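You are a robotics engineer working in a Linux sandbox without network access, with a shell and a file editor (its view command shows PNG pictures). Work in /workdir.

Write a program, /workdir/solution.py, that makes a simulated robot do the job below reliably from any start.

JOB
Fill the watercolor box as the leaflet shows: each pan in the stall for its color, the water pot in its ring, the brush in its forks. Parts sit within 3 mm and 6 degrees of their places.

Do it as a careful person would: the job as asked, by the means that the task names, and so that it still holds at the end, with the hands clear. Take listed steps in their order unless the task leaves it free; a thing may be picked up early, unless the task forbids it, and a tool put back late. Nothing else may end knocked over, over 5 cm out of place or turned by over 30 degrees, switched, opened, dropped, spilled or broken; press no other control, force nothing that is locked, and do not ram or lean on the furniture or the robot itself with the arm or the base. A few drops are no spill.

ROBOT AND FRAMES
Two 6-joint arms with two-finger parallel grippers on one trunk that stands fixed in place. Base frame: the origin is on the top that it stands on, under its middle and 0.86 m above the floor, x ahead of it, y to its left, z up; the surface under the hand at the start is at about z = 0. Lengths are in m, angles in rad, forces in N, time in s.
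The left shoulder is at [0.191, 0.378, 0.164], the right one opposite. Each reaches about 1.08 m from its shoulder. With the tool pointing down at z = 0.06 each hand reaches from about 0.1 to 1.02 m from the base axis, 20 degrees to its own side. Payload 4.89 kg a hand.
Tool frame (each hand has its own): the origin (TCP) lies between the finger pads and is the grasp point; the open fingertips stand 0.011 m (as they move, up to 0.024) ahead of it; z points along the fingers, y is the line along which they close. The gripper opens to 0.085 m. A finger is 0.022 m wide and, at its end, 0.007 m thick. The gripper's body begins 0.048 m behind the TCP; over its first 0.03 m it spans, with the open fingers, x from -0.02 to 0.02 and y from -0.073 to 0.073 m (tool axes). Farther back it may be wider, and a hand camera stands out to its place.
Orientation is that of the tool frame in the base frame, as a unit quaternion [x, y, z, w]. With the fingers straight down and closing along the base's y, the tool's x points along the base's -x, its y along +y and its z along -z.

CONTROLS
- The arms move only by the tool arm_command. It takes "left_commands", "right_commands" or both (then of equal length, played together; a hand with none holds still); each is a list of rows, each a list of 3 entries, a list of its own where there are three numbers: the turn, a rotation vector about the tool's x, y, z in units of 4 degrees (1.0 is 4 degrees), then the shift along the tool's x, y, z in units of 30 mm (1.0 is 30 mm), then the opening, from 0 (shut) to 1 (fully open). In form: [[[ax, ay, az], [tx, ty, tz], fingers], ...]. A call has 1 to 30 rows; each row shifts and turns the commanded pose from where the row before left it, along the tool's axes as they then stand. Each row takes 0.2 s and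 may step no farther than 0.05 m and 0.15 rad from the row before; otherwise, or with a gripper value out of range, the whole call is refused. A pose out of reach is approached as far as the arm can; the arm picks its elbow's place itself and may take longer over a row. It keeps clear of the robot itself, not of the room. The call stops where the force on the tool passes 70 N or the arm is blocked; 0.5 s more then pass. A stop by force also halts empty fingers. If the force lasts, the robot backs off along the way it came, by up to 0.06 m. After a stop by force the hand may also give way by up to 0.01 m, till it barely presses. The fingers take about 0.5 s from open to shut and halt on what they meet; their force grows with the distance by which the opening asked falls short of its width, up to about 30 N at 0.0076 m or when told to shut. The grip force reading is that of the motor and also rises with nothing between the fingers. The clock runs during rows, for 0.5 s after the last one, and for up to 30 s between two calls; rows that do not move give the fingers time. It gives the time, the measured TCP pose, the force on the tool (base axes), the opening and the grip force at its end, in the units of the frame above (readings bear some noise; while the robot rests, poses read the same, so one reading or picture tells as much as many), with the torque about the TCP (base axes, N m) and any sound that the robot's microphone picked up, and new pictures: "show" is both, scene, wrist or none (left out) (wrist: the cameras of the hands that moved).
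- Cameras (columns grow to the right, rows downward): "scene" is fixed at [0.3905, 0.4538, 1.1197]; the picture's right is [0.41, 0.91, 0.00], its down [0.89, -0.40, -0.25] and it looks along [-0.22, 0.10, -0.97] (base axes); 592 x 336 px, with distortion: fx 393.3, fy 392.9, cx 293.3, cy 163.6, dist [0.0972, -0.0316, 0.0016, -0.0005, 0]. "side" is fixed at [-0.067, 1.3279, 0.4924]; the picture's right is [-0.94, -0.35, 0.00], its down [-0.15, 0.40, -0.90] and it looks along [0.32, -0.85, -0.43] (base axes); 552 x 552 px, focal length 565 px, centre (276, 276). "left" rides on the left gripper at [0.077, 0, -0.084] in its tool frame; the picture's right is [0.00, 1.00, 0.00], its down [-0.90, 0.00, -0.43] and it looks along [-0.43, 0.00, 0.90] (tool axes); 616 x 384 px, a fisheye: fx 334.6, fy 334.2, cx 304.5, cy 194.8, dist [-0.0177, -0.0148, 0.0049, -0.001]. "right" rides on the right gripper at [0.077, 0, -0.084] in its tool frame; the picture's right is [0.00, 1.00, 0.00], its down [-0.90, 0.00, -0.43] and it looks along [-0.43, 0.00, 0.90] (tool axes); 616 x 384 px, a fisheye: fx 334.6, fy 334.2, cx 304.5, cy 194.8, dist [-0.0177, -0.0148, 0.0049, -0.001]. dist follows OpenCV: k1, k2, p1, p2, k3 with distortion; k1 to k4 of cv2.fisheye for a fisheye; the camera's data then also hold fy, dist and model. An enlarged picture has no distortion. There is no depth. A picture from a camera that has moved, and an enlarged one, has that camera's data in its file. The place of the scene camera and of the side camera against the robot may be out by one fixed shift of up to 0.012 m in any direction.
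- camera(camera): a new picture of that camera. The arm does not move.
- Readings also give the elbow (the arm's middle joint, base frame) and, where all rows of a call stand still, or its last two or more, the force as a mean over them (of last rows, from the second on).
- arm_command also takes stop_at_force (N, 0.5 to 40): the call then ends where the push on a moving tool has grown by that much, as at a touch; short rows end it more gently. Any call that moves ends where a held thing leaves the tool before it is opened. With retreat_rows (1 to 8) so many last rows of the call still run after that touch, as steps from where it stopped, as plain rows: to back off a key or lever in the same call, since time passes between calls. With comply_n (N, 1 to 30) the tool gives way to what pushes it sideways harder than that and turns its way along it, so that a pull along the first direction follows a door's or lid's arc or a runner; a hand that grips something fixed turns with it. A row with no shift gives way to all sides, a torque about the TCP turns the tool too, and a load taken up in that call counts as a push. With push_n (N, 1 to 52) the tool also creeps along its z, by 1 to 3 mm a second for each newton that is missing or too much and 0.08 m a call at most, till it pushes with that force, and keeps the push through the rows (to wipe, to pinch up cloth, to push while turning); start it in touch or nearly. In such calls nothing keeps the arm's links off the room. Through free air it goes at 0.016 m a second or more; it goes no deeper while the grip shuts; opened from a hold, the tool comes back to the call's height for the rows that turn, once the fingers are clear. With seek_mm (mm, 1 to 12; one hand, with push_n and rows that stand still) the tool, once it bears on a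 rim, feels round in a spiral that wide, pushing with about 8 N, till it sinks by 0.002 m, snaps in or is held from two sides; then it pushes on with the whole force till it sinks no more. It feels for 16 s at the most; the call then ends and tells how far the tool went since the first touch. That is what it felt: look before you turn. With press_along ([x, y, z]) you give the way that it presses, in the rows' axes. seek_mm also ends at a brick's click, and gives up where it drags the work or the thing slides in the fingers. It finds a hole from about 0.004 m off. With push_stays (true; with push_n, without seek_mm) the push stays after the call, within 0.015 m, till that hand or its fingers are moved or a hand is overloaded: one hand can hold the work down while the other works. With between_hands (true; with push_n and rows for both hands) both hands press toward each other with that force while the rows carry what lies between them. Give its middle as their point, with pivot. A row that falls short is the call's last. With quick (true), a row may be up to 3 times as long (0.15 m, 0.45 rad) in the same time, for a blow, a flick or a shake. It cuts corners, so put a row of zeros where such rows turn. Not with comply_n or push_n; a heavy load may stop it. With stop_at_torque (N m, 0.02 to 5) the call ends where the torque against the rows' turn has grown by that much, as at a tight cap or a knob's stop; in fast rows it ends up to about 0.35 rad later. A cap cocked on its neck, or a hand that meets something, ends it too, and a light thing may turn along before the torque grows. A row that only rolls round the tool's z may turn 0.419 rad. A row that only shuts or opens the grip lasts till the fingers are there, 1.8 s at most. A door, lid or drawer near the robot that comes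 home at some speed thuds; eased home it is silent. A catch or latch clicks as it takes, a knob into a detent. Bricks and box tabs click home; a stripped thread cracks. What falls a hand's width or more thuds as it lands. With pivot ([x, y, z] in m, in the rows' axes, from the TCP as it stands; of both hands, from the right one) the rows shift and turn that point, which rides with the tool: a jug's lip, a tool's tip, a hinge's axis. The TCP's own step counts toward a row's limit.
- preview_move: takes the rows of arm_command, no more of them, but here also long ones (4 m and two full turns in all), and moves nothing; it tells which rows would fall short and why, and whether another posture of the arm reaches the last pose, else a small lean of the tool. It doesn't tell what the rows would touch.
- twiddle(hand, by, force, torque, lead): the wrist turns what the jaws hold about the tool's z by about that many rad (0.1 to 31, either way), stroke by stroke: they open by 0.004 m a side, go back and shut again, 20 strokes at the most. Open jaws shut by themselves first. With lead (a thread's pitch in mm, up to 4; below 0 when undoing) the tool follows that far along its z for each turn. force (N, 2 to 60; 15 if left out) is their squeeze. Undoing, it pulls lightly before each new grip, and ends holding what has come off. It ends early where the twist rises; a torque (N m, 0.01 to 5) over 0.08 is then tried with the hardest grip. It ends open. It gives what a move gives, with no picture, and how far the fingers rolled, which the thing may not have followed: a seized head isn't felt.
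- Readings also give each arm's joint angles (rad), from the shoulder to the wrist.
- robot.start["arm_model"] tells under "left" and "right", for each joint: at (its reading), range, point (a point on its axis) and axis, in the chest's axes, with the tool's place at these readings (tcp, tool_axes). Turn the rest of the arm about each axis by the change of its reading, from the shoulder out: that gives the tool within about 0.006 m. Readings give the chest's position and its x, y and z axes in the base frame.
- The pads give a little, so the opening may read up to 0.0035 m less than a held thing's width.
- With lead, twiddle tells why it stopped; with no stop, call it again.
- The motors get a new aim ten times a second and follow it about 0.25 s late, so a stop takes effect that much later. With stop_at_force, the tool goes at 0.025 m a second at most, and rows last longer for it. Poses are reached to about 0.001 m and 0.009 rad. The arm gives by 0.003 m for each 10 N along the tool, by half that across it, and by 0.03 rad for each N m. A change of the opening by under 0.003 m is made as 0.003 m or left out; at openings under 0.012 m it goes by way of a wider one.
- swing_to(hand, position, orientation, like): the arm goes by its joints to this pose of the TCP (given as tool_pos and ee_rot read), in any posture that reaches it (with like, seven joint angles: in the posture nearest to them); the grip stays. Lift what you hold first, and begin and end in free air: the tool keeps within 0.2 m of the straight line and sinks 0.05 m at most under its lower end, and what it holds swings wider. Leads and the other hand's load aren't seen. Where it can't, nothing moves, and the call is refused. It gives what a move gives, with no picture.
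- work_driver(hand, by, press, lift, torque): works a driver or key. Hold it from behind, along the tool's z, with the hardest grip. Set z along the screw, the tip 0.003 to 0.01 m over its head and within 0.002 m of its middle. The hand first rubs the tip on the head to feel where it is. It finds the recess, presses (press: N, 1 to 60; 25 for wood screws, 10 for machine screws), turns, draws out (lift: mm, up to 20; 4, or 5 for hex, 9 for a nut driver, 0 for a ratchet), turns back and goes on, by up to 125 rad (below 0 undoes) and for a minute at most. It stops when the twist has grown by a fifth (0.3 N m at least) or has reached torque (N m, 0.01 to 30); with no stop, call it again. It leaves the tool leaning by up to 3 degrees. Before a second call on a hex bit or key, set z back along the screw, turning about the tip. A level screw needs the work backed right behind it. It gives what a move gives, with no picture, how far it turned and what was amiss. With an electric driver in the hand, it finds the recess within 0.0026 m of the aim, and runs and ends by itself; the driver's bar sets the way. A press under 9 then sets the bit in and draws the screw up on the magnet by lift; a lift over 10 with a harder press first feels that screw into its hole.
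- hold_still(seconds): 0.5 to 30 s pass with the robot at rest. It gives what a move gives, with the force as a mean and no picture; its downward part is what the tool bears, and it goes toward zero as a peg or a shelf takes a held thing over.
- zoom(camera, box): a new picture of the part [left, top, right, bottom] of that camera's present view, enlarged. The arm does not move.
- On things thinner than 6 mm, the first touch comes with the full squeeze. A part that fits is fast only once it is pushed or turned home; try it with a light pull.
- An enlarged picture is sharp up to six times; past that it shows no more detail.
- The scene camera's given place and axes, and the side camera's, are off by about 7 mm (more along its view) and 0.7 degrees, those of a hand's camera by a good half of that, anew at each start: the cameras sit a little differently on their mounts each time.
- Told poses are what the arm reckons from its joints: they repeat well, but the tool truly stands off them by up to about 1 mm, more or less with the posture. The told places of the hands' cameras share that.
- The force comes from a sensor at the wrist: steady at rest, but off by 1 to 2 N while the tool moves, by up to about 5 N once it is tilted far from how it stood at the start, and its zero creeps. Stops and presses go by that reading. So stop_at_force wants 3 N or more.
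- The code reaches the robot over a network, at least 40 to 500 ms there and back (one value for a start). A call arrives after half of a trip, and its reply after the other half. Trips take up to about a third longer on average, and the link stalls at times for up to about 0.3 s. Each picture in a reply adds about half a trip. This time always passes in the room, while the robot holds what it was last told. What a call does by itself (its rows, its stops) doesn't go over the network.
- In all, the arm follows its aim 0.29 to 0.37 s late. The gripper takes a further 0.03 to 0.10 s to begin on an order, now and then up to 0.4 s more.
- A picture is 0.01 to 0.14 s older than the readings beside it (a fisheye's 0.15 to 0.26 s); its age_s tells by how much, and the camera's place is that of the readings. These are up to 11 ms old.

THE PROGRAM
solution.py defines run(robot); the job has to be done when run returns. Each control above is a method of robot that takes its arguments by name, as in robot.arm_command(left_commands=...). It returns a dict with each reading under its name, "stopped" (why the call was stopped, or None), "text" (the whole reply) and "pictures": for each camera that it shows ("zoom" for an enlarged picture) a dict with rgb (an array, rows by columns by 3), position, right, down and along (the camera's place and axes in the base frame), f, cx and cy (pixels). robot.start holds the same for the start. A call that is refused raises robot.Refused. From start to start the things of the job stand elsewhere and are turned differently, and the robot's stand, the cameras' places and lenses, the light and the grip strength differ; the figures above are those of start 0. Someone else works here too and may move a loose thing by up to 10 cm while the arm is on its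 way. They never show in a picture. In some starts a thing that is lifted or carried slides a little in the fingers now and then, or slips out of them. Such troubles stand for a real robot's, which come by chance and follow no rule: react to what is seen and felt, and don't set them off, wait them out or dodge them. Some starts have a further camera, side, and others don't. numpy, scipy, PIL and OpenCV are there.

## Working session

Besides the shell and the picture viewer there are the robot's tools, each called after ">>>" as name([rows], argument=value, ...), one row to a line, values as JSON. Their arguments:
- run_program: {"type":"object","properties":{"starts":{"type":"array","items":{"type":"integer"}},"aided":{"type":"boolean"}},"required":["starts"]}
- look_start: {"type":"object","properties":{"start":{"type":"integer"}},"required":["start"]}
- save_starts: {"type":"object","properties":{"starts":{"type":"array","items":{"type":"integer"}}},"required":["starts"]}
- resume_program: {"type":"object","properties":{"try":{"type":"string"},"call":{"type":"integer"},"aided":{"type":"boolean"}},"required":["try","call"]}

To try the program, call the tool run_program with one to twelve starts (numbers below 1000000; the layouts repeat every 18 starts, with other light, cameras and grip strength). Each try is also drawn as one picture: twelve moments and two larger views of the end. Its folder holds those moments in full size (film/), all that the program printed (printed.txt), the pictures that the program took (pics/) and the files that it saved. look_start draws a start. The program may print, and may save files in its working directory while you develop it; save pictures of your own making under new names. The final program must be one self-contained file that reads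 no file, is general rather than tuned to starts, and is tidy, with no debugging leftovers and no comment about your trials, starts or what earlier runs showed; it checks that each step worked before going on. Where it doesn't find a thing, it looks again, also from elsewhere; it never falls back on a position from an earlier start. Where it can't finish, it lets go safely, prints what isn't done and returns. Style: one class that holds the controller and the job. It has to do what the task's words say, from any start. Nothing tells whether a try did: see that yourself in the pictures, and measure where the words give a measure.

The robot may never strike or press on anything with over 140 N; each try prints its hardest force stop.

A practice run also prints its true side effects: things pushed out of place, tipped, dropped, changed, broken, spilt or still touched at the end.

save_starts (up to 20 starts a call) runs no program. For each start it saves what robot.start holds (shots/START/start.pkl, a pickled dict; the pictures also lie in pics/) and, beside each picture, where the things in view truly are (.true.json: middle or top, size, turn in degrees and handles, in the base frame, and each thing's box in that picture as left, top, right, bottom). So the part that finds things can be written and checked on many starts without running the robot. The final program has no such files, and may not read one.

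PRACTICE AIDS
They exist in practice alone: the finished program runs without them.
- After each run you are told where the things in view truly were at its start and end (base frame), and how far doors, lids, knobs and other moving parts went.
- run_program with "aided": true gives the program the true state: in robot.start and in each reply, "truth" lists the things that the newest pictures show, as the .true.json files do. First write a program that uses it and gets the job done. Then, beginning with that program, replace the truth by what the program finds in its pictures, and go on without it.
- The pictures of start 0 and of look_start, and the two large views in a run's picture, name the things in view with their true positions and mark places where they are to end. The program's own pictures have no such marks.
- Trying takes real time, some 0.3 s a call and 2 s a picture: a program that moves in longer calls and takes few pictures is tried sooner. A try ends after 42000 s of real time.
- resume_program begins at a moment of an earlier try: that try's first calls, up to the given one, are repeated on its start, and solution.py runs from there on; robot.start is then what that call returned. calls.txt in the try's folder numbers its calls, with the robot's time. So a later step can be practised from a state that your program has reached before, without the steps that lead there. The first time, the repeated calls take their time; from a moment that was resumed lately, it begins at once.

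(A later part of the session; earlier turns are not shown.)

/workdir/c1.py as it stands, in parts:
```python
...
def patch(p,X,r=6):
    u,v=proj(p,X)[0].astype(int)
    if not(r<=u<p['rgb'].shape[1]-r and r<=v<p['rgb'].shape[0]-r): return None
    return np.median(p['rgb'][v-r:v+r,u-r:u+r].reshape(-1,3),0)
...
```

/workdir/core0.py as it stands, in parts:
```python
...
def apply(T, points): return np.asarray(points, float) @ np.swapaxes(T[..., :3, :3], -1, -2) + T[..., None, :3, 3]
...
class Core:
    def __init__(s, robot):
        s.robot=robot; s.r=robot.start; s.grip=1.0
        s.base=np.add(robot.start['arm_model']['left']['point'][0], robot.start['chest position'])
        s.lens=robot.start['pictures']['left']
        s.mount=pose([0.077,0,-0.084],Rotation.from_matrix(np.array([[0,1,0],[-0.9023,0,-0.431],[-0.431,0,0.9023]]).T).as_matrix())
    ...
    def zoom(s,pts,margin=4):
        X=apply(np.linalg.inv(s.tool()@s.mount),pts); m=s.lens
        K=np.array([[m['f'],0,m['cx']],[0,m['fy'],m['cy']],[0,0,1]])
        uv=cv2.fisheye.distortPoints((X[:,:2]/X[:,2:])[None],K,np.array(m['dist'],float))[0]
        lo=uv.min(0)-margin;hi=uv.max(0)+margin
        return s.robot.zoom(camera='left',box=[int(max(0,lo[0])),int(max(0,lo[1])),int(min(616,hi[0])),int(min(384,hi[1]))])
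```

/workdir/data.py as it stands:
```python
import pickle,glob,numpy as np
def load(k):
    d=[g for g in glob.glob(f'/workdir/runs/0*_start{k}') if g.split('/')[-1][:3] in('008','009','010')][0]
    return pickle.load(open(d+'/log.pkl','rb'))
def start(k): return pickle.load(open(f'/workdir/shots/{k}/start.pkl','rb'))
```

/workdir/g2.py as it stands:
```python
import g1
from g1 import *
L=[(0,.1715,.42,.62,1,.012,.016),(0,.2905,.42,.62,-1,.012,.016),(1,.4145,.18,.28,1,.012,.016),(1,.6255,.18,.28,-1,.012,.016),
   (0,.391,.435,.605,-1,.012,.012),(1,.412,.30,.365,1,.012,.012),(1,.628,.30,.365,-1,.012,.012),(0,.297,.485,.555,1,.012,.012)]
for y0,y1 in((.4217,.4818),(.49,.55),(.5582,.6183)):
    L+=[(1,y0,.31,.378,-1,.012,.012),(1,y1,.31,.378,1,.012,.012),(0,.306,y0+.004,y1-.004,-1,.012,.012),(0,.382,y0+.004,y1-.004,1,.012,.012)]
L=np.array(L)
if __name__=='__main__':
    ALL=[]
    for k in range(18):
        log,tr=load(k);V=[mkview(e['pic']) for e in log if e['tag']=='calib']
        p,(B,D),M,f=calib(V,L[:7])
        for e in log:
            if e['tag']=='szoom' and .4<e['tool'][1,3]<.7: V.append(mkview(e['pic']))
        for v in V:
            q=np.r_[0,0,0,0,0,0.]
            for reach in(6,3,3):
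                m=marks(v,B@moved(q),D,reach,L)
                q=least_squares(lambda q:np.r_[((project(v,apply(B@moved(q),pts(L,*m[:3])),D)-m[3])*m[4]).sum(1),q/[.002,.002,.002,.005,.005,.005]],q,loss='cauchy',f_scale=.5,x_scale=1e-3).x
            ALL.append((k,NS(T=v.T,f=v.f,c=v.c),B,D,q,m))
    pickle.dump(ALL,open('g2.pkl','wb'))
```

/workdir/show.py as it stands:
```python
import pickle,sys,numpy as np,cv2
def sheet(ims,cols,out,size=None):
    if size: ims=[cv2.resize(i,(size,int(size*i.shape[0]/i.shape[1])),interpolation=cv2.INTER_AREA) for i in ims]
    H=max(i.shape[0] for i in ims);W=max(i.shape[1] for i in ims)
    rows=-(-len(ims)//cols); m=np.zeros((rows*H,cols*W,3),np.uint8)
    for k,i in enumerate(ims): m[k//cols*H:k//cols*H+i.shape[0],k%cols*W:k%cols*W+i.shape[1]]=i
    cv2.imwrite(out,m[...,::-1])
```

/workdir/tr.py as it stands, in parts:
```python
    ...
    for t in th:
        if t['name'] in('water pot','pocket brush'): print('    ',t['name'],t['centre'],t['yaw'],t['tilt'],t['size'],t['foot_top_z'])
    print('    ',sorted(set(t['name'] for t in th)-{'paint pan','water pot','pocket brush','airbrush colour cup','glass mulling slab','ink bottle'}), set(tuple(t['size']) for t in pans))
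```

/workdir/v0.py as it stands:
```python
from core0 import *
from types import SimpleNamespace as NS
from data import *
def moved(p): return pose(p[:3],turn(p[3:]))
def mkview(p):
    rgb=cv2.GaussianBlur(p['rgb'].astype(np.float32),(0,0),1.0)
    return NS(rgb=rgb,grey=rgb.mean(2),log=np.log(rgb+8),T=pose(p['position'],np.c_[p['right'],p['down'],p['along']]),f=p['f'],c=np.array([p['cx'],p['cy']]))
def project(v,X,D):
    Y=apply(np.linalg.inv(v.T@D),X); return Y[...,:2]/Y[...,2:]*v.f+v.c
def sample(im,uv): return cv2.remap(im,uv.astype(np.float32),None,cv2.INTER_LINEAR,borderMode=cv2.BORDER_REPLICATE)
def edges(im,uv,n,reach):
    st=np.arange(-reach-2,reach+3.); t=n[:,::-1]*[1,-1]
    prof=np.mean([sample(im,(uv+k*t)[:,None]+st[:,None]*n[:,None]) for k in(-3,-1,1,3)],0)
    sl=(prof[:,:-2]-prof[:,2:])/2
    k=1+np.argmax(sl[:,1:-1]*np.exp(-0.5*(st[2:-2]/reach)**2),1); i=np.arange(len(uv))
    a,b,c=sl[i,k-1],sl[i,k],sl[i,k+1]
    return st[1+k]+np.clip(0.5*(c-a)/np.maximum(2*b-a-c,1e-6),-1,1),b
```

View /workdir/viz/a.png

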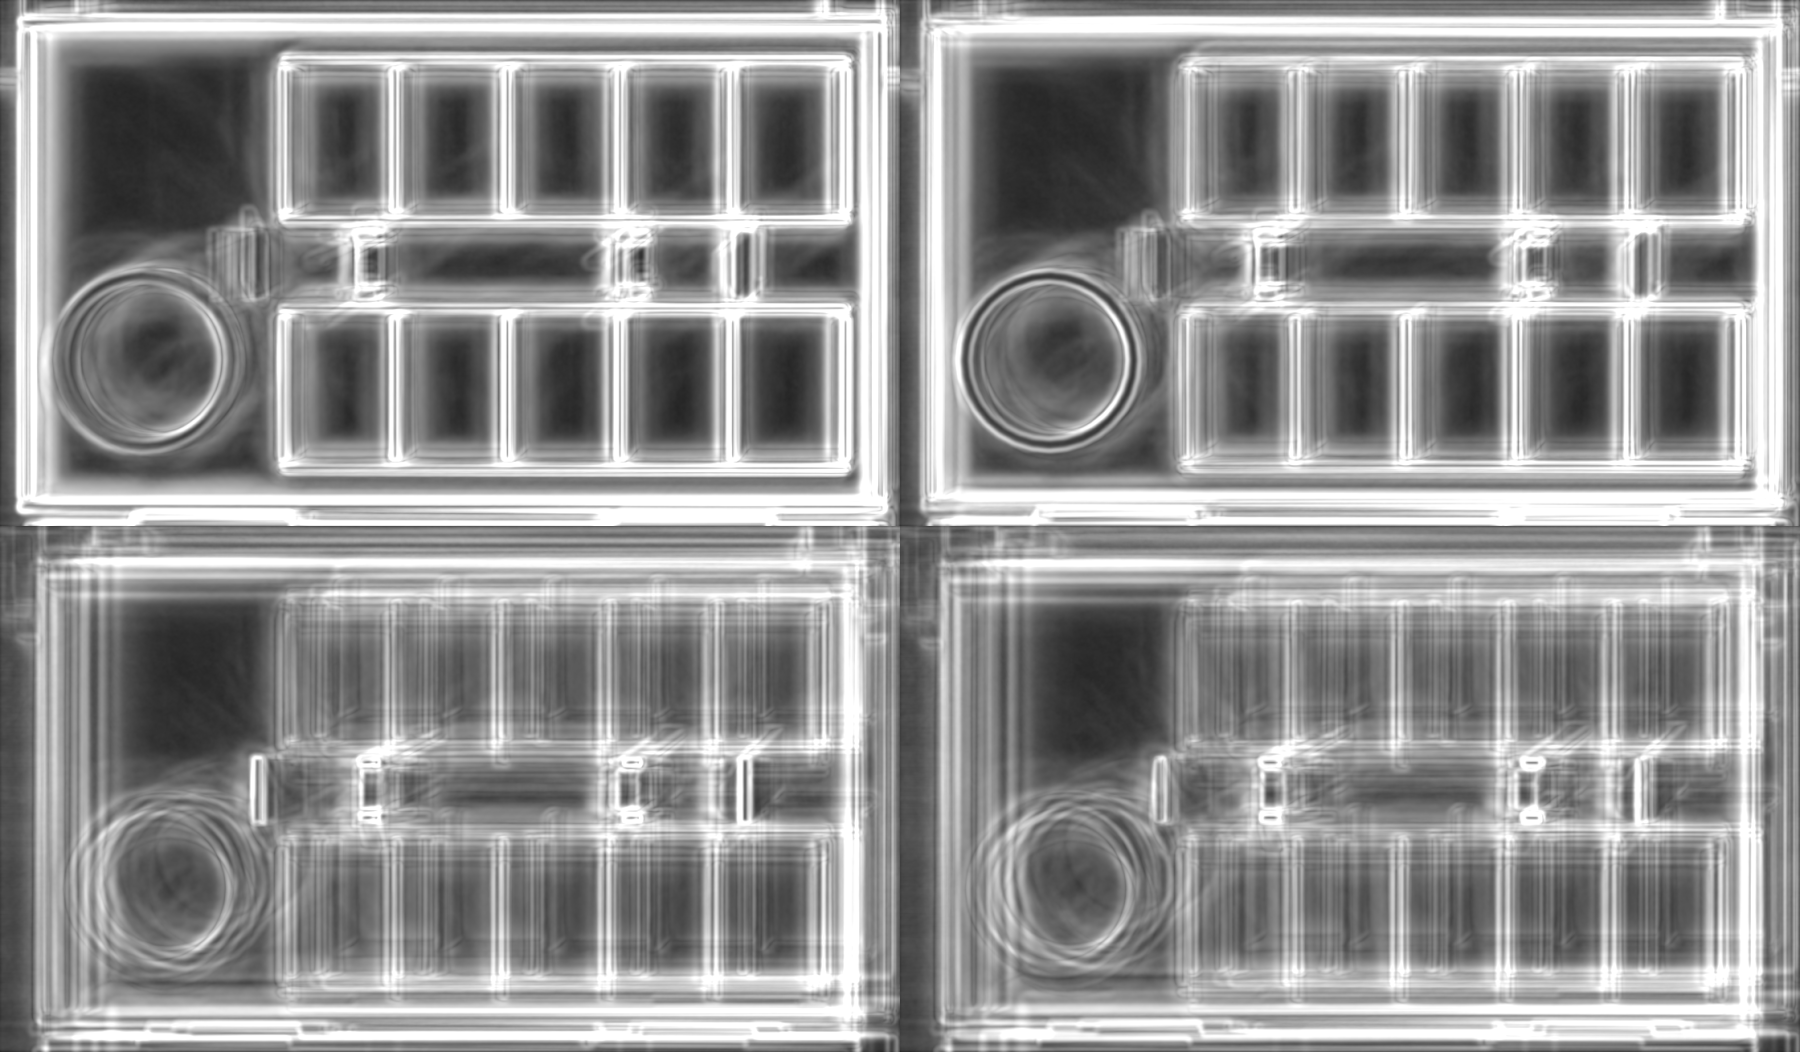

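```bash
cd /workdir && cat > g5.py <<'E'
from v0 import *
from scipy.signal import find_peaks
from scipy.optimize import minimize
acc=pickle.load(open('g4.pkl','rb'))
X=lambda x:int(round((x-165)/.2));Y=lambda y:int(round((y-408)/.2))
def pk(pr,o,lo=0,hi=1e9):
    i,_=find_peaks(pr,prominence=0.008);a,b,c=pr[i-1],pr[i],pr[i+1];s=o+(i+.5*(c-a)/(2*b-a-c))*.2
    print(' '.join('%.2f(%d)'%(u,v*100) for u,v in zip(s,b) if lo<u<hi and v>.13))
for z in(.016,.0175):
  print(z,'y far');pk(acc[z][X(250):X(275)].mean(0),408,470,625)
  print('x');pk(acc[z][:,Y(540):Y(555)].mean(1),165,174,287)
print('stop');pk(acc[.03][X(225):X(236)].mean(0),408,465,478);pk(acc[.03][X(225):X(236)].mean(0),408,586,600);pk(acc[.03][:,Y(471):Y(473)].mean(1),165,215,245);pk(acc[.03][:,Y(592):Y(594)].mean(1),165,215,245)
print('fork');pk(acc[.032][X(236):X(238)].mean(0),408,490,570);pk(acc[.032][:,Y(499):Y(501)].mean(1),165,215,245);pk(acc[.032][:,Y(564):Y(566)].mean(1),165,215,245)
t=np.linspace(0,6.28,200)
from scipy.ndimage import map_coordinates as mc
for r in(19.5,22.5):
    f=lambda p:-mc(acc[.02],[(p[0]+p[2]*np.cos(t)-165)/.2,(p[1]+p[2]*np.sin(t)-408)/.2],order=1).mean()
    print(minimize(f,[254.5,445,r],method='Nelder-Mead',options=dict(initial_simplex=np.add([254.5,445,r],np.r_[[[0,0,0]],np.eye(3)*.4]))).x)
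E
python g5.py
```

```text
0.016 y far
475.56(13) 477.33(22) 478.89(20) 503.41(13) 505.50(22) 506.93(21) 531.31(15) 533.58(24) 534.99(23) 559.10(16) 561.68(25) 563.06(22) 586.91(17) 588.10(14) 589.76(25) 591.18(21) 614.62(17) 617.80(25) 619.32(27)
x
178.84(20) 180.53(19) 218.99(18) 220.49(19) 238.88(13) 241.02(19) 242.48(19) 278.65(13) 281.10(20) 282.50(22) 283.39(16)
0.0175 y far
477.34(20) 478.97(18) 505.31(21) 506.84(20) 531.13(15) 533.24(23) 534.77(20) 558.87(16) 561.38(24) 562.69(19) 563.80(17) 586.43(16) 589.46(24) 590.89(18) 613.99(16) 617.53(26) 619.15(26) 623.06(21)
x
179.01(20) 180.63(18) 218.97(18) 220.36(18) 240.96(18) 242.24(17) 280.93(17) 282.06(19) 283.19(18)
stop
470.79(21) 473.23(17)
587.40(15) 591.99(26) 594.59(18)
222.63(20) 238.56(16)
217.35(14) 218.55(15) 219.95(18) 222.55(23) 238.81(25) 240.77(19) 242.08(19)
fork
495.74(16) 497.88(22) 502.28(22) 505.96(13) 556.88(15) 559.55(16) 563.01(23) 567.13(22)
218.66(13) 221.22(18) 222.73(20) 224.80(20) 225.56(20) 235.35(20) 236.06(20) 236.76(20) 238.75(20) 240.52(17) 242.51(15)
218.76(13) 219.99(16) 221.04(18) 222.90(22) 224.79(22) 225.60(22) 229.36(13) 235.35(21) 236.77(23) 238.59(24) 241.80(14)
[254.5849249  444.95035005  19.387824  ]
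[254.63807431 444.96540173  22.51664967]
```

```bash
cd /workdir
cat > g6.py <<'E'
from g2 import *
ALL,Ls=pickle.load(open('g3.pkl','rb'))
ims=[];pots=[]
for k in (0,3,5,9):
    log,tr=load(k);_,_,B,D,q,m=ALL[9*k]
    for e in log:
        if e['tag']=='part' and 'brush' in e['thing']['name'] and k<5:
            v=mkview(e['pic']);x,y=np.meshgrid(np.arange(.346,.366,.0001),np.arange(.243,.373,.0001),indexing='ij')
            ims.append(np.clip(sample(v.rgb,project(v,apply(B,np.stack([x-.28,y-.52,.0125+0*x],-1)),D))*1.5,0,255).astype('uint8'))
        if e['tag']=='part' and 'pot' in e['thing']['name']: pots.append(e['pic']['rgb'][100:500,100:500])
from show import sheet
sheet(ims,1,'viz/a.png');sheet(pots,4,'viz/b.png')
E
python g6.py
```

```text
(no output)
```

View /workdir/viz/a.png

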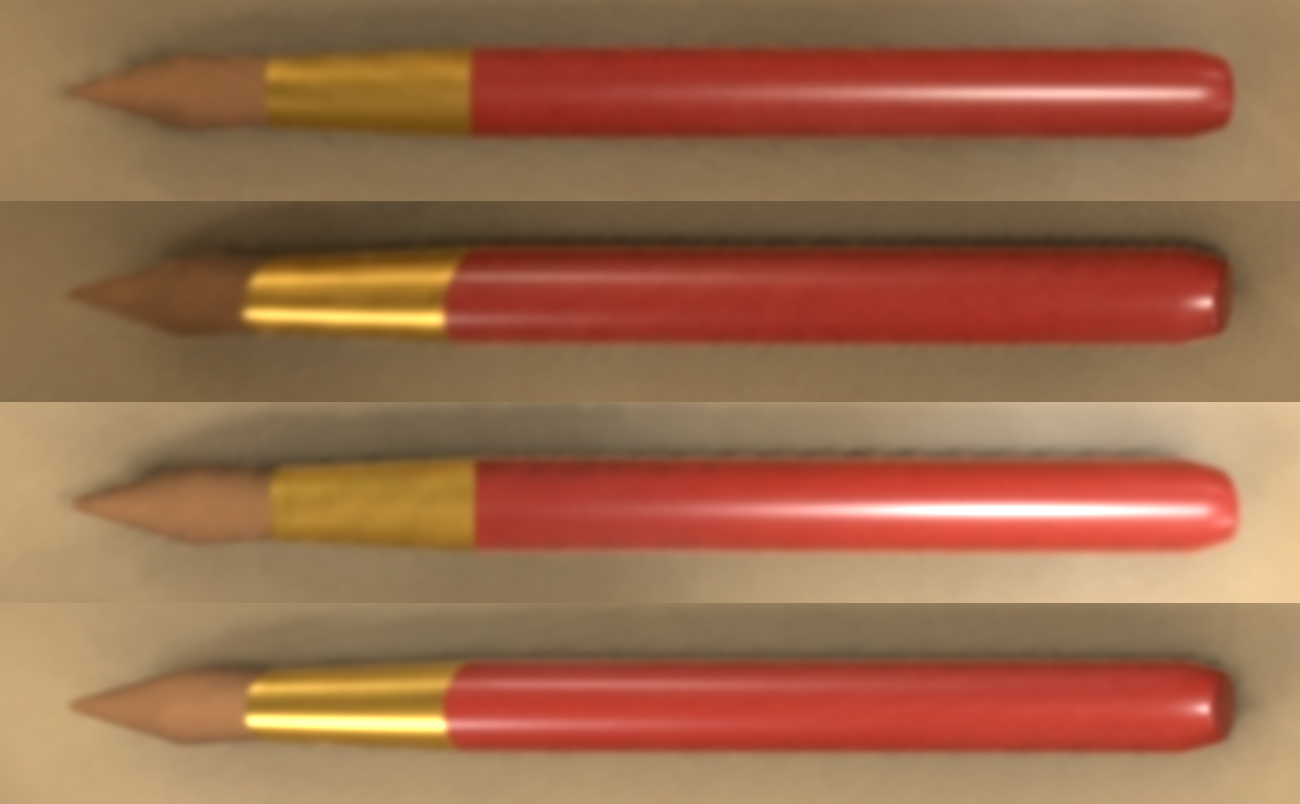

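View /workdir/viz/b.png

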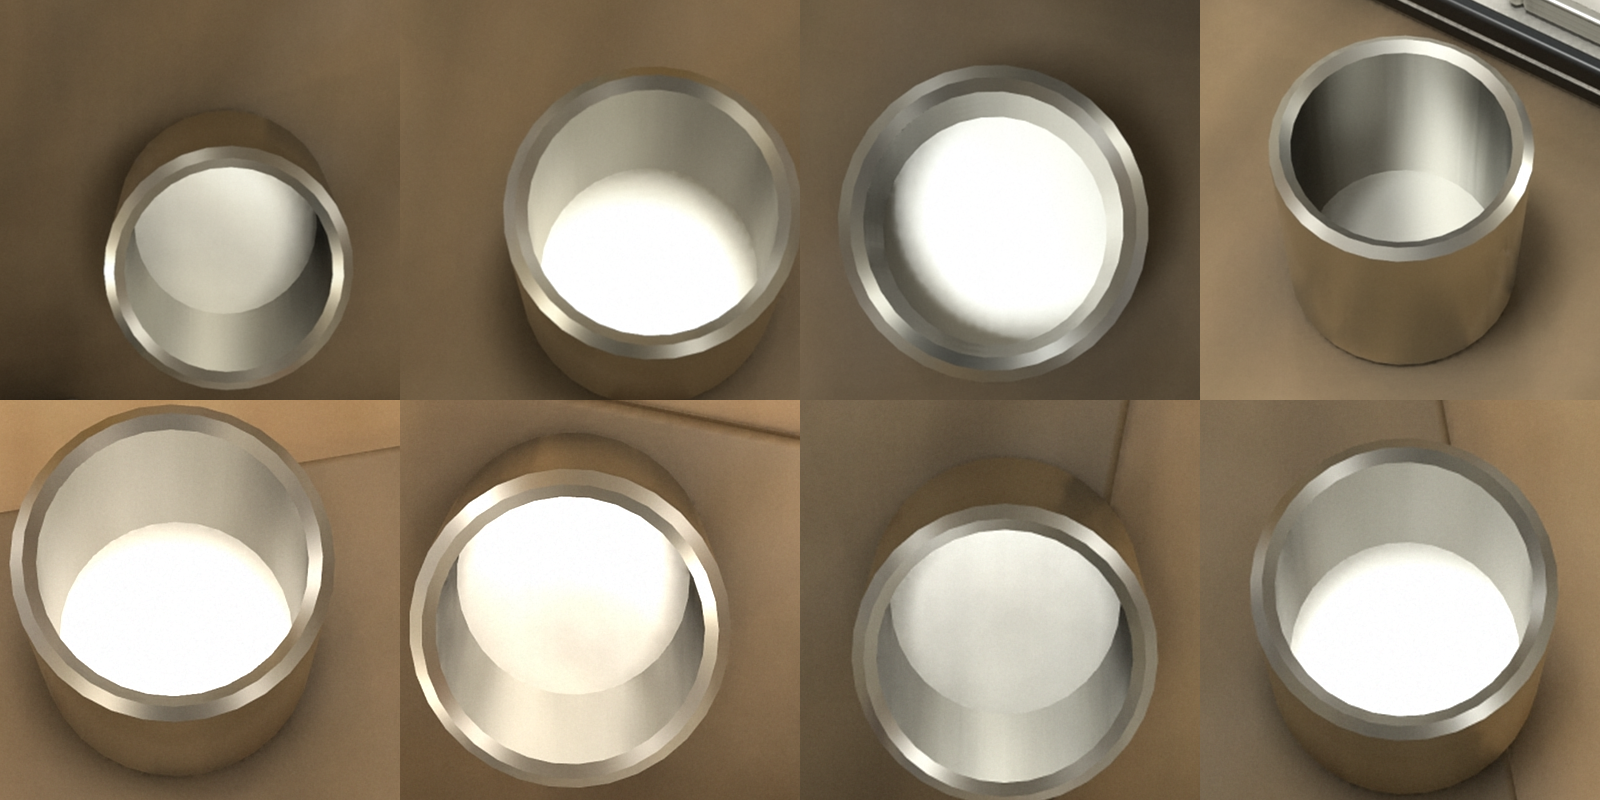

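```bash
cd /workdir && cat > job.py <<'E'
"""Fills the watercolor box as its leaflet shows, with the left arm and its hand camera.

Poses are 4 x 4 matrices. A block is a 4 x 4 matrix that maps the cube [-1, 1]^3 onto a cuboid.
The box frame has its origin in the middle of the tray's floor, x toward the lid and z up.
"""
import itertools
from types import SimpleNamespace

import cv2
import numpy as np
from scipy.spatial.transform import Rotation, Slerp

MM = 0.001
UP = np.array([0.0, 0.0, 1.0])
CUBE = np.array(list(itertools.product((-1.0, 1.0), repeat=3)))


def unit(vectors):
    return vectors / np.maximum(np.linalg.norm(vectors, axis=-1, keepdims=True), 1e-15)


def turn(rotation_vector):
    return Rotation.from_rotvec(rotation_vector).as_matrix()


def pose(position=(0, 0, 0), axes=np.eye(3)):
    matrix = np.eye(4)
    matrix[:3, :3], matrix[:3, 3] = axes, position
    return matrix


def spin(x=0, y=0, z=0):
    """A pure turn about x, then y, then z, in degrees."""
    return pose(axes=Rotation.from_euler("xyz", (x, y, z), degrees=True).as_matrix())


def nudge(step):
    return pose(step[:3], turn(step[3:6]))


def raised(poses, height):
    return pose(height * UP) @ poses


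def apply(poses, points):
    return points @ np.swapaxes(poses[..., :3, :3], -1, -2) + poses[..., None, :3, 3]


def apart(first, second):
    """Distance and angle between poses."""
    step = np.linalg.inv(first) @ second
    return (np.linalg.norm(step[..., :3, 3], axis=-1),
            Rotation.from_matrix(step[..., :3, :3]).magnitude())


def pointing_down(yaw, lean):
    """The tool turned by yaw and leaning about its closing axis; lean > 0 lifts the camera."""
    return spin(y=lean, z=yaw) @ spin(y=180)


def block(x, y, z):
    """The block that spans three ranges given in mm."""
    spans = MM * np.array([x, y, z])
    return pose(spans.mean(1), np.diag(np.ptp(spans, axis=1) / 2))


def separation(first, second):
    """How far blocks stand apart along their best separating axis; below 0 where they overlap."""
    edges = np.swapaxes(np.concatenate([first[:, :3, :3], second[:, :3, :3]], 2), 1, 2)
    crossed = np.cross(edges[:, :3, None], edges[:, None, 3:]).reshape(-1, 9, 3)
    axes = unit(np.concatenate([edges, crossed + 1e-13], 1))
    between = np.abs(axes @ (first - second)[:, :3, 3:])[..., 0]
    return (between - np.abs(axes @ np.swapaxes(edges, 1, 2)).sum(2)).max(1)


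def hidden(eye, points, blocks):
    """Which points lie behind or in one of the blocks, seen from the eye."""
    inverse = np.linalg.inv(blocks)
    start = apply(inverse, eye[None])
    way = apply(inverse, points) - start + 1e-12
    low, high = (-1 - start) / way, (1 - start) / way
    enter, leave = np.minimum(low, high).max(2), np.maximum(low, high).min(2)
    return ((enter < leave) & (enter < 1) & (leave > 0)).any(0)


def rounded(x, y, z, radius):
    """Corner points of a block with rounded edges, in mm."""
    inner = [(low + radius, high - radius) for low, high in (x, y, z)]
    bulges = unit(np.array(list(itertools.product((0, 1), repeat=3))[1:]) * CUBE[:, None])
    return (apply(block(*inner), CUBE)[:, None] + MM * radius * bulges).reshape(-1, 3)


def circle(radius, height):
    angles = np.linspace(0, 2 * np.pi, 36, endpoint=False)
    return MM * np.c_[radius * np.cos(angles), radius * np.sin(angles), np.full(36, height)]


def rod(*rings):
    """Points on a round rod along y with these (radius, y) rings."""
    return np.concatenate([circle(*ring)[:, [0, 2, 1]] for ring in rings])


def rectangle(x, y):
    return MM * np.array([(x[0], y[0], 0), (x[1], y[0], 0), (x[1], y[1], 0), (x[0], y[1], 0)])


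# The leaflet's rows in the order of its steps, each from the ring's end: x in the box, colors.
ROWS = ((31, ("purple", "pink", "red", "orange", "yellow")),
        (-31, ("black", "brown", "green", "teal", "blue")))
# A fork stands at the end of stalls 0 and 3, so they are filled first, by the pans' long sides.
STALL_ORDER = (0, 3, 1, 2, 4)

# Colors as log(red / green) and log(blue / green) under white light.
TINTS = {"purple": (0.36, 0.68), "pink": (0.48, 0.22), "red": (1.05, -0.09),
         "orange": (0.57, -0.68), "yellow": (0.09, -1.15), "brown": (0.35, -0.22),
         "green": (-0.38, -0.75), "teal": (-0.82, 0.03), "blue": (-0.2, 0.73),
         "grey": (0.0, 0.0), "black": (0.0, 0.0), "wood": (0.15, -0.22), "oak": (0.24, -0.42)}

FLOOR_HEIGHT = 12 * MM
RIM = rectangle((-59.5, 59.5), (-105.4, 105.4))
RIM_HEIGHT = 4 * MM
LID = rectangle((66.35, 160.3), (-108, 108))
WELLS = [rectangle((75.2, 153.35), (y - 30.07, y + 30.07)) for y in (-68.2, 0, 68.2)]
BOARD = block((-71, 170), (-310, 310), (-40, -4))
FIXTURES = np.array(
    [block((-900, 900), (-900, 900), (-90, -12)), BOARD,
     block((-62, 62), (-108, 108), (-9, 5.5)), block((62, 161), (-108, 108), (-9, 0.5)),
     block((1.5, 46.5), (-97.5, -52.5), (0, 8))]
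    + [block((-8, 8), (y - 2.5, y + 2.5), (0, 20)) for y in (-20, 45)]
    + [block((-8, 8), (y - 1.3, y + 1.3), (0, 18)) for y in (-48, 73.3)])

CAMERA = pose((0.077, 0, -0.084), turn([0, -0.4456, 0])) @ spin(z=90)
FULLY_OPEN = 85 * MM

PAN = SimpleNamespace(
    body=block((-18, 18), (-12, 12), (-8, 8)),
    paint=rounded((-17, 17), (-11, 11), (4.2, 8), 0.8),
    shell=rounded((-18, 18), (-12, 12), (-8, 5), 0.8),
    spot=MM * np.array([0, 0, 7.5]), area=(40, 1200),
    rests=[spin(), spin(x=25), spin(x=-25), spin(y=25), spin(y=-25), spin(z=90),
           spin(x=90), spin(x=-90), spin(y=90, z=90), spin(y=-90, z=90),
           spin(x=180), spin(x=180, z=90)])
POT = SimpleNamespace(
    body=block((-19, 19), (-19, 19), (-17, 17)),
    wall=np.concatenate([circle(19, -17), circle(19, 16), circle(17.6, 17)]),
    rims=[circle(16, 17), circle(17.6, 17), circle(19, 16)], floor=circle(16, -15),
    spot=MM * np.array([0, 0, 17]), area=(250, 1600),
    rests=[spin()] + [spin(x=25, z=z) for z in range(0, 360, 60)]
    + [spin(x=90, z=z) for z in range(0, 360, 45)] + [spin(x=180)])
BRUSH = SimpleNamespace(
    body=block((-4.5, 4.5), (-58, 58), (-4.5, 4.5)),
    handle=rod((4.45, -18.3), (4.45, 53), (3, 57.5), (0.5, 58)),
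    ferrule=rod((3.5, -38.5), (4.4, -18.3)),
    spot=MM * np.array([0, 20, 0]), area=(200, 1200),
    rests=[spin(z=90), spin(z=-90)])


class Job:
    """The arm's controller, the reading of its pictures and the job itself."""

    def __init__(self, robot):
        self.robot = robot
        self.state = robot.start
        self.lens = robot.start["pictures"]["left"]
        self.base = np.add(robot.start["arm_model"]["left"]["point"][0],
                           robot.start["chest position"])
        self.width = FULLY_OPEN
        self.camera_fix = np.eye(4)
        self.cast = np.zeros(2)
        self.box = None
        self.held = None
        seats = [(f"{colors[k]} pan", PAN, colors[k], (x, 28 * k - 28, 8))
                 for x, colors in ROWS for k in STALL_ORDER]
        seats += [("water pot", POT, "grey", (24, -75, 17)),
                  ("brush", BRUSH, "red", (0, 12.6, 16.5))]
        self.parts = [SimpleNamespace(name=name, kind=kind, tint=tint, pose=None,
                                      seat=pose(MM * np.array(seat)))
                      for name, kind, tint, seat in seats]

    # ------------------------------------------------------------------ the hand

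    def tool(self, hand="left"):
        return pose(self.state[f"{hand}_tool_pos"],
                    Rotation.from_quat(self.state[f"{hand}_ee_rot"]).as_matrix())

    @staticmethod
    def fingertip(width):
        """How far the fingertips stand ahead of the TCP at this opening."""
        return 0.024 - 0.057 + np.sqrt(0.057 ** 2 - (width / 2 - 0.005) ** 2)

    def hand(self, width):
        """The blocks of the hand in the tool frame, the pads first."""
        half, tip = width / 2 / MM, self.fingertip(width) / MM
        fingers = [block((-x, x), (side * half, side * (half + thick)), (tip - far, tip - near))
                   for x, thick, near, far in ((11, 7.5, 0, 38), (11, 15, 10, 38), (18, 31, 34, 62))
                   for side in (-1, 1)]
        return np.array(fingers + [block((-20, 20), (-72, 72), (-105, -52)),
                                   block((-40, 40), (-40, 40), (-290, -90)),
                                   block((-56, 102), (-20, 20), (-128, -84))])

    # ------------------------------------------------------------------ pictures

    def view(self, picture):
        """What the fits need of an enlarged picture."""
        rgb = cv2.GaussianBlur(picture["rgb"].astype(np.float32), (0, 0), 1.0)
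        axes = np.c_[picture["right"], picture["down"], picture["along"]]
        return SimpleNamespace(
            rgb=rgb, grey=rgb.mean(2, keepdims=True), labels=None, focal=picture["f"],
            camera=pose(picture["position"], Rotation.from_matrix(axes).as_matrix()),
            centre=np.array([picture["cx"], picture["cy"]]),
            blocks=self.tool() @ self.hand(self.state["left_opening"]))

    def look(self, points):
        """An enlarged picture of the hand camera that just holds these points."""
        lens = self.lens
        x, y, z = apply(np.linalg.inv(self.tool() @ CAMERA @ self.camera_fix), points).T
        angle = np.minimum(np.arctan2(np.hypot(x, y), z), 0.8)
        radius = angle * np.polyval([*lens["dist"][::-1], 1], angle ** 2)
        pixels = unit(np.c_[x, y]) * radius[:, None] * lens["f"] + (lens["cx"], lens["cy"])
        size = np.array(lens["rgb"].shape[1::-1])
        window = np.r_[np.clip(pixels.min(0) - 4, 0, size - 40), np.clip(pixels.max(0) + 4, 40, size)]
        reply = self.robot.zoom(camera="left", box=window.astype(int).tolist())
        return self.view(reply["pictures"]["zoom"])

    def eye(self, view):
        return (view.camera @ self.camera_fix)[:3, 3]

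    def project(self, view, points):
        local = apply(np.linalg.inv(view.camera @ self.camera_fix), points)
        return local[..., :2] / np.maximum(local[..., 2:], 0.01) * view.focal + view.centre

    def on_level(self, view, pixels, height):
        """The points at this height that the pixels show."""
        camera = view.camera @ self.camera_fix
        rays = np.c_[(pixels - view.centre) / view.focal, np.ones(len(pixels))] @ camera[:3, :3].T
        return camera[:3, 3] + rays * (height - camera[2, 3]) / np.minimum(rays[:, 2:], -0.05)

    @staticmethod
    def sample(image, pixels):
        values = cv2.remap(image, pixels.astype(np.float32), None, cv2.INTER_LINEAR,
                           borderMode=cv2.BORDER_REPLICATE)
        return values.reshape(*pixels.shape[:2], -1)

    @staticmethod
    def inside(view, pixels, margin=6):
        return ((pixels > margin) & (pixels < np.subtract(view.rgb.shape[1::-1], margin))).all(-1)

    @staticmethod
    def chroma(rgb):
        levels = np.log(rgb + 8)
        return levels[..., ::2] - levels[..., 1:2]

    def mask(self, view, tint):
        """The pixels whose nearest known color is this one."""
        names = list(TINTS)
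        if view.labels is None:
            chroma, grey = self.chroma(view.rgb) - self.cast.astype(np.float32), view.grey[..., 0]
            labels = np.argmin([(chroma[..., 0] - a) ** 2 + (chroma[..., 1] - b) ** 2
                                for a, b in TINTS.values()], 0).astype(np.uint8)
            labels[(labels == names.index("grey")) & (grey < 62)] = names.index("black")
            labels[(labels == names.index("brown")) & (grey > 160)] = names.index("orange")
            view.labels = labels
        return view.labels == names.index(tint)

    # ------------------------------------------------------------------ fitting outlines

    def silhouette(self, view, where, points):
        """The outline of a convex solid, anticlockwise as the camera sees it."""
        pixels = self.project(view, apply(where, points)).astype(np.float32)
        return points[cv2.convexHull(pixels, clockwise=True)[:, 0]]

    def trace(self, view, where, loop, cue, blocks=(), ends=None):
        """Points along a loop that the view shows, with the picture's normals out of the loop."""
        ways = (np.roll(loop, -1, 0) if ends is None else ends) - loop
        spans = self.project(view, apply(where, loop + ways)) - self.project(view, apply(where, loop))
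        lengths = np.linalg.norm(spans, axis=1) + 1e-9
        along = np.arange(0.5, 60) / 60 * lengths.sum()
        index = np.searchsorted(lengths.cumsum(), along)
        share = 1 - (lengths.cumsum()[index] - along) / lengths[index]
        points = loop[index] + share[:, None] * ways[index]
        placed = apply(where, points)
        seen = (self.inside(view, self.project(view, placed))
                & ~hidden(self.eye(view), placed, np.array([*view.blocks, *blocks])))
        normals = unit(spans[index][:, ::-1] * (-1, 1))
        return points[seen], normals[seen], cue

    def box_outline(self, view, where):
        eye = apply(np.linalg.inv(where), self.eye(view)[None])[0]
        ends = np.roll(RIM, -1, 0)
        tops = RIM_HEIGHT * UP * (np.cross(ends - RIM, eye - RIM)[:, 2:] < 0)
        blocks = [part.pose @ part.kind.body for part in self.parts if part.pose is not None]
        loops = [(RIM + tops, ends + tops), (LID, None)] + [(well[::-1], None) for well in WELLS]
        return [self.trace(view, where, loop, self.brightness, blocks, ends) for loop, ends in loops]

    @staticmethod
    def brightness(rgb):
        return rgb.mean(-1, keepdims=True)

    @staticmethod
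    def likeness(color):
        """A cue that is 0 on this color, shaded or not, and falls with any other."""
        def cue(rgb):
            shade = np.clip(rgb @ color / (color @ color), 0, 1.4)
            return -np.linalg.norm(rgb - shade[..., None] * color, axis=-1, keepdims=True)
        return cue

    def paint_cue(self, view, where, points, tint):
        """The likeness to the color that a painted solid has in this view."""
        low, high = points.min(0), points.max(0)
        grid = np.array(list(itertools.product(np.linspace(0.1, 0.9, 7), repeat=3)))
        pixels = self.project(view, apply(where, low + grid * (high - low)))
        columns, rows = pixels[self.inside(view, pixels)].astype(int).T
        painted = self.mask(view, tint)[rows, columns]
        if painted.sum() < 8:
            return lambda rgb: 0 * rgb[..., :1]
        return self.likeness(np.median(view.rgb[rows, columns][painted], 0))

    def part_outline(self, part, view, where):
        blocks = [other.pose @ other.kind.body for other in self.parts
                  if other is not part and other.pose is not None]
        eye = apply(np.linalg.inv(where), self.eye(view)[None])[0]

        def solid(points, cue, *own):
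            return self.trace(view, where, self.silhouette(view, where, points), cue,
                              blocks + [where @ piece for piece in own])

        if part.kind is PAN:
            white = 255 * np.exp([self.cast[0], 0, self.cast[1]])
            return [solid(PAN.paint[PAN.paint[:, 2] > 4.9 * MM],
                          self.paint_cue(view, where, PAN.paint, part.tint),
                          block((-18, 18), (-12, 12), (-8, 4.8))),
                    solid(PAN.shell, self.likeness(white), block((-18.3, 18.3), (-12.3, 12.3), (5.1, 9)))]
        if part.kind is BRUSH:
            return [solid(BRUSH.handle, self.paint_cue(view, where, BRUSH.handle, part.tint)),
                    solid(BRUSH.ferrule, None)]
        outline = [solid(POT.wall, None)]
        if eye[2] > 0.05:
            points, normals, cue = self.trace(view, where, POT.floor, self.brightness, blocks)
            mouth = points + (eye - points) * (17 * MM - points[:, 2:]) / (eye[2] - points[:, 2:])
            seen = np.linalg.norm(mouth[:, :2], axis=1) < 15.3 * MM
            outline += [solid(rim, None) for rim in POT.rims] + [(points[seen], normals[seen], cue)]
        return outline

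    def edges(self, view, where, outline, reach):
        """The picture's edges within reach of an outline: points, pixels, normals and offsets."""
        scale = view.focal / np.linalg.norm(self.eye(view) - where[:3, 3])
        span = max(reach * scale, 2.0)
        steps = np.arange(-int(span) - 2, int(span) + 3)
        found, tried = [np.zeros((0, 8))], 0
        for points, normals, cue in outline:
            if not len(points):
                continue
            pixels = self.project(view, apply(where, points))
            lines = pixels[:, None] + steps[:, None] * normals[:, None]
            sideways = normals[:, None, ::-1] * (1, -1)
            rgb = np.mean([self.sample(view.rgb, lines + k * sideways) for k in (-2, 0, 2)], 0)
            values = cue(rgb) if cue else rgb
            slope = (values[:, :-2] - values[:, 2:]) / 2
            slope = slope[..., 0] if cue else np.sqrt((slope ** 2).mean(2))
            peaks = (slope[:, 1:-1] >= slope[:, :-2]) & (slope[:, 1:-1] >= slope[:, 2:])
            liking = peaks * np.clip(slope[:, 1:-1], 0, 6) * np.exp(-(steps[2:-2] / span) ** 2)
            best, each = liking.argmax(1), np.arange(len(points))
            before, peak, after = (slope[each, best + k] for k in range(3))
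            offsets = steps[2 + best] + (after - before) / np.maximum(4 * peak - 2 * before - 2 * after, 1e-6)
            sound = peaks[each, best] & (peak > 0.8)
            found.append(np.c_[points, pixels + offsets[:, None] * normals, normals, offsets][sound])
            tried += len(points)
        points, pixels, normals, offsets = np.split(np.concatenate(found), (3, 5, 7), 1)
        return SimpleNamespace(view=view, points=points, pixels=pixels, normals=normals, tried=tried,
                               scale=scale, hits=(np.abs(offsets) < max(1, 0.3 * MM * scale)).sum())

    def fit(self, guess, outline, views, reaches, spread):
        """The pose at which an outline best meets the views' edges, and the share that it meets.

        spread is how far the guess may be out along and about its own axes. Six more entries
        let the fit also correct the camera's place on the hand.
        """
        step, spread, camera_fix = np.zeros(len(spread)), np.array(spread), self.camera_fix

        def placed(trial):
            if len(trial) > 6:
                self.camera_fix = camera_fix @ nudge(trial[6:])
            return guess @ nudge(trial)

        def misses(trial):
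            where = placed(trial)
            return np.concatenate([
                ((self.project(m.view, apply(where, m.points)) - m.pixels) * m.normals).sum(1)
                / np.hypot(0.4, 0.08 * MM * m.scale) for m in marks])

        for reach in reaches:
            where = placed(step)
            marks = [self.edges(view, where, outline(view, where), reach * MM) for view in views]
            leeway = np.concatenate([np.full(len(m.points), 1 + 2 * reach) for m in marks])
            for _ in range(3):
                miss = misses(step)
                slopes = np.stack([misses(step + 1e-6 * axis) - miss for axis in np.eye(len(step))]) / 1e-6
                weighted = slopes / (1 + (miss / leeway) ** 2) / leeway ** 2 / 4
                step = step - np.linalg.solve(weighted @ slopes.T + np.diag(spread ** -2),
                                              weighted @ miss + step / spread ** 2)
        where = placed(step)
        marks = [self.edges(view, where, outline(view, where), 0.6 * MM) for view in views]
        return where, sum(m.hits for m in marks) / max(sum(m.tried for m in marks), 40)

    def fit_part(self, part, guess, views, reaches=(4, 2.5, 1.5, 0.8, 0.5),
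                 spread=(0.005, 0.005, 0.005, 0.2, 0.2, 0.2)):
        return self.fit(guess, lambda view, where: self.part_outline(part, view, where),
                        views, reaches, spread)

    # ------------------------------------------------------------------ finding things

    def spot_box(self, view):
        """The rough pose of the white box with its black rim in a view, and how well it matches."""
        cell, middle = 2 * MM, np.array([50 * MM, 0, 0])
        corner = self.on_level(view, np.divide([view.rgb.shape[1::-1]], 2), FLOOR_HEIGHT)[0] - (0.3, 0.3, 0)
        ground = corner + cell * np.dstack([*np.mgrid[:300, :300], np.zeros((300, 300))])
        pixels = self.project(view, ground)
        plan, seen = self.sample(view.rgb, pixels)[..., 2], self.inside(view, pixels)
        plan = np.where(seen, plan, np.median(plan[seen]))
        best = -1, None
        for yaw in range(0, 360, 4):
            pattern = np.full((161, 161), np.float32(-1))
            for shape, level in ((rectangle((-75, 175), (-125, 125)), 0.35),
                                 (rectangle((-63, 67), (-109, 109)), 0.1), (RIM, 0.8), (LID, 1.0)):
                cells = apply(spin(z=yaw), shape - middle)[:, 1::-1] / cell + 80
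                cv2.fillConvexPoly(pattern, np.int32(16 * cells), level, shift=4)
            pattern = np.where(pattern < 0, 0, pattern - pattern[pattern >= 0].mean())
            _, score, _, (column, row) = cv2.minMaxLoc(cv2.matchTemplate(plan, pattern, cv2.TM_CCORR))
            if score > best[0]:
                best = score, pose(ground[row + 80, column + 80]) @ spin(z=yaw) @ pose(-middle)
        return self.fit(best[1], self.box_outline, [view], (5, 3, 2, 1, 0.5),
                        (0.01, 0.01, 0.01, 0.01, 0.01, 0.05))

    def guesses(self, part, view):
        """For each patch of the part's color and size in a view, the poses that it may have."""
        kind, mask = part.kind, self.mask(view, part.tint)
        if kind is POT:
            mask = mask | self.mask(view, "black")
        scale = view.focal / self.eye(view)[2]
        disc = cv2.getStructuringElement(
            cv2.MORPH_ELLIPSE, [int((12 if kind is POT else 1.2) * MM * scale) | 1] * 2)
        mask = cv2.morphologyEx(mask.astype(np.uint8), cv2.MORPH_OPEN, disc)
        patches = []
        for contour in cv2.findContours(mask, cv2.RETR_LIST, cv2.CHAIN_APPROX_SIMPLE)[0]:
            hull = cv2.convexHull(contour)[:, 0]
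            flat = (self.on_level(view, hull, self.box[2, 3] + 0.01)[:, :2] / MM).astype(np.float32)
            area = cv2.contourArea(flat)
            if not (kind.area[0] < area < kind.area[1] and self.inside(view, hull, 2).all()):
                continue
            centre, (length, breadth), angle = cv2.minAreaRect(flat)
            centre = np.r_[MM * np.array(centre), self.box[2, 3] + 0.01]
            off_board = np.abs(apply(np.linalg.inv(self.box @ BOARD), centre[None])[0]) - 1
            if ((off_board * np.diag(BOARD)[:3])[:2].max() > 0.15
                    or hidden(self.eye(view), centre[None], view.blocks)[0]):
                continue
            poses = []
            for rest in kind.rests:
                axes = spin(z=angle + 90 * (length < breadth)) @ rest
                spot = apply(axes, kind.spot[None])[0]
                height = self.box[2, 3] - 0.004 + spot[2] - apply(axes @ kind.body, CUBE)[:, 2].min()
                poses.append(pose(self.on_level(view, self.project(view, centre[None]), height)[0] - spot) @ axes)
            patches.append((area, poses))
        return [poses for _, poses in sorted(patches, key=lambda patch: -patch[0])[:5]]

    def detect(self, part, views):
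        """The pose of a part that best explains the views, and its score."""
        patches = [poses for view in views for poses in self.guesses(part, view)]
        best = None, 0
        for index in range(len(part.kind.rests)):
            for poses in patches:
                showing = [view for view in views
                           if self.inside(view, self.project(view, poses[index][None, :3, 3]))[0]]
                if showing:
                    best = max(best, self.fit_part(part, poses[index], showing), key=lambda fit: fit[1])
            if best[1] > 0.8 and index > 0:
                break
        return best
E
cat > dev.py <<'E'
import importlib,job,time
from job import *
from data import *
from show import sheet
np.set_printoptions(precision=2,suppress=True,linewidth=200)
def mk(J,e,w=0.085):
    J.state=dict(left_tool_pos=e['tool'][:3,3],left_ee_rot=Rotation.from_matrix(e['tool'][:3,:3]).as_quat(),left_opening=e.get('w',w))
    return J.view(e['pic'])
def draw(J,v,where,outline,im=None,k=1):
    if im is None: im=cv2.resize(v.rgb,None,fx=k,fy=k).clip(0,255).astype('uint8')
    m=J.edges(v,where,outline,0.6*MM)
    for p,n,c in outline:
        for u in J.project(v,apply(where,p)): cv2.circle(im,tuple(np.int32(((u+.5)*k-.5)*16)),20,(255,0,255),-1,cv2.LINE_AA,4)
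    for u in m.pixels: cv2.circle(im,tuple(np.int32(((u+.5)*k-.5)*16)),16,(0,255,0),-1,cv2.LINE_AA,4)
    return im
def setup(k):
    log,tr=load(k);J=Job(SimpleNamespace(start=start(k)))
    S=[mk(J,e) for e in log if e['tag']=='szoom'];C=[mk(J,e) for e in log if e['tag']=='calib']
    r=[J.spot_box(v) for v in S];B,s=max(r,key=lambda x:x[1])
    B=pose(B[:3,3])@spin(z=np.degrees(np.arctan2(B[1,0],B[0,0])))
    J.box,s2=J.fit(B,J.box_outline,C,(8,5,3,1.5,.8,.5),(.01,.01,.01,.001,.001,.02,.004,.004,.004,.008,.008,.008))
    g=apply(J.box,np.array([[[x,y,0] for x in(.07,.08,.15)for y in np.linspace(-.1,.1,20)]]))
    px=np.concatenate([J.sample(v.rgb,J.project(v,g))[0][J.inside(v,J.project(v,g))[0]] for v in S+C])
    J.cast=np.median(J.chroma(px[px.max(1)<240]),0)
    print(k,np.array([x[1] for x in r]),B[:3,3]*1000,'->',J.box[:3,3]*1000,Rotation.from_matrix(J.box[:3,:3]).as_rotvec()*1000,round(s2,2),J.camera_fix[:3,3]*1000,J.cast)
    return J,log,tr,S
if __name__=='__main__':
    out={}
    for k in range(18):
        J,log,tr,S=setup(k);out[k]=(J.box,J.camera_fix,J.cast)
    pickle.dump(out,open('cal.pkl','wb'))
E
time python dev.py
```

```text
0 [0. 0. 0. 0.] [289.55 753.83  12.  ] -> [289.55 753.83  12.  ] [   0.      0.   1745.33] 0.0 [0. 0. 0.] [ 0.2  -0.34]
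1 [0. 0. 0. 0.] [207.07 749.32  12.  ] -> [207.07 749.32  12.  ] [   0.      0.   1466.08] 0.0 [0. 0. 0.] [ 0.23 -0.36]
2 [0.05 0.   0.   0.  ] [220.88 746.92   9.69] -> [220.88 746.92   9.69] [   0.      0.   1529.91] 0.0 [0. 0. 0.] [ 0.24 -0.35]
3 [0. 0. 0. 0.] [205.84 754.65  12.  ] -> [205.84 754.65  12.  ] [   0.      0.   1466.08] 0.0 [0. 0. 0.] [ 0.16 -0.28]
4 [0. 0. 0. 0.] [244.76 744.82  12.  ] -> [244.76 744.82  12.  ] [   0.      0.   1884.96] 0.0 [0. 0. 0.] [ 0.18 -0.31]
5 [0. 0. 0. 0.] [205.64 735.68  12.  ] -> [205.64 735.68  12.  ] [   0.      0.   1396.26] 0.0 [0. 0. 0.] [ 0.21 -0.33]
6 [0. 0. 0. 0.] [223.6  751.38  12.  ] -> [223.6  751.38  12.  ] [   0.      0.   1535.89] 0.0 [0. 0. 0.] [ 0.24 -0.35]
7 [0. 0. 0. 0.] [222.16 758.32  12.  ] -> [222.16 758.32  12.  ] [   0.      0.   1535.89] 0.0 [0. 0. 0.] [ 0.26 -0.36]
8 [0. 0. 0. 0.] [219.52 753.34  12.  ] -> [219.52 753.34  12.  ] [   0.      0.   1535.89] 0.0 [0. 0. 0.] [ 0.2  -0.36]
9 [0. 0. 0. 0.] [220.47 758.02  12.  ] -> [220.47 758.02  12.  ] [   0.      0.   1535.89] 0.0 [0. 0. 0.] [ 0.17 -0.31]
10 [0. 0. 0. 0.] [218.99 757.67  12.  ] -> [218.99 757.67  12.  ] [   0.      0.   1535.89] 0.0 [0. 0. 0.] [ 0.18 -0.3 ]
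11 [0.   0.   0.83 0.  ] [225.7  517.43  19.23] -> [225.7  517.43  19.23] [ 0.    0.   -0.77] 0.0 [0. 0. 0.] [ 0.03 -0.08]
12 [0. 0. 0. 0.] [211.42 757.38  12.  ] -> [211.42 757.38  12.  ] [   0.      0.   1466.08] 0.0 [0. 0. 0.] [ 0.23 -0.38]
13 [0. 0. 0. 0.] [221.03 753.63  12.  ] -> [221.03 753.63  12.  ] [   0.      0.   1535.89] 0.0 [0. 0. 0.] [ 0.19 -0.3 ]
14 [0.   0.   0.85 0.12] [226.48 518.94  18.38] -> [230.28 520.35  11.61] [ 0.35 -0.03 -4.23] 0.86 [-0.73  1.29  8.12] [-0.02 -0.04]
15 [0. 0. 0. 0.] [215.71 740.3   12.  ] -> [215.71 740.3   12.  ] [   0.      0.   1535.89] 0.0 [0. 0. 0.] [ 0.23 -0.36]
16 [0. 0. 0. 0.] [209.61 758.95  12.  ] -> [209.61 758.95  12.  ] [   0.      0.   1466.08] 0.0 [0. 0. 0.] [ 0.22 -0.38]
17 [0. 0. 0. 0.] [203.66 756.19  12.  ] -> [203.66 756.19  12.  ] [   0.      0.   1535.89] 0.0 [0. 0. 0.] [ 0.27 -0.37]
real	0m37.944s
user	0m36.238s
sys	0m1.332s
```

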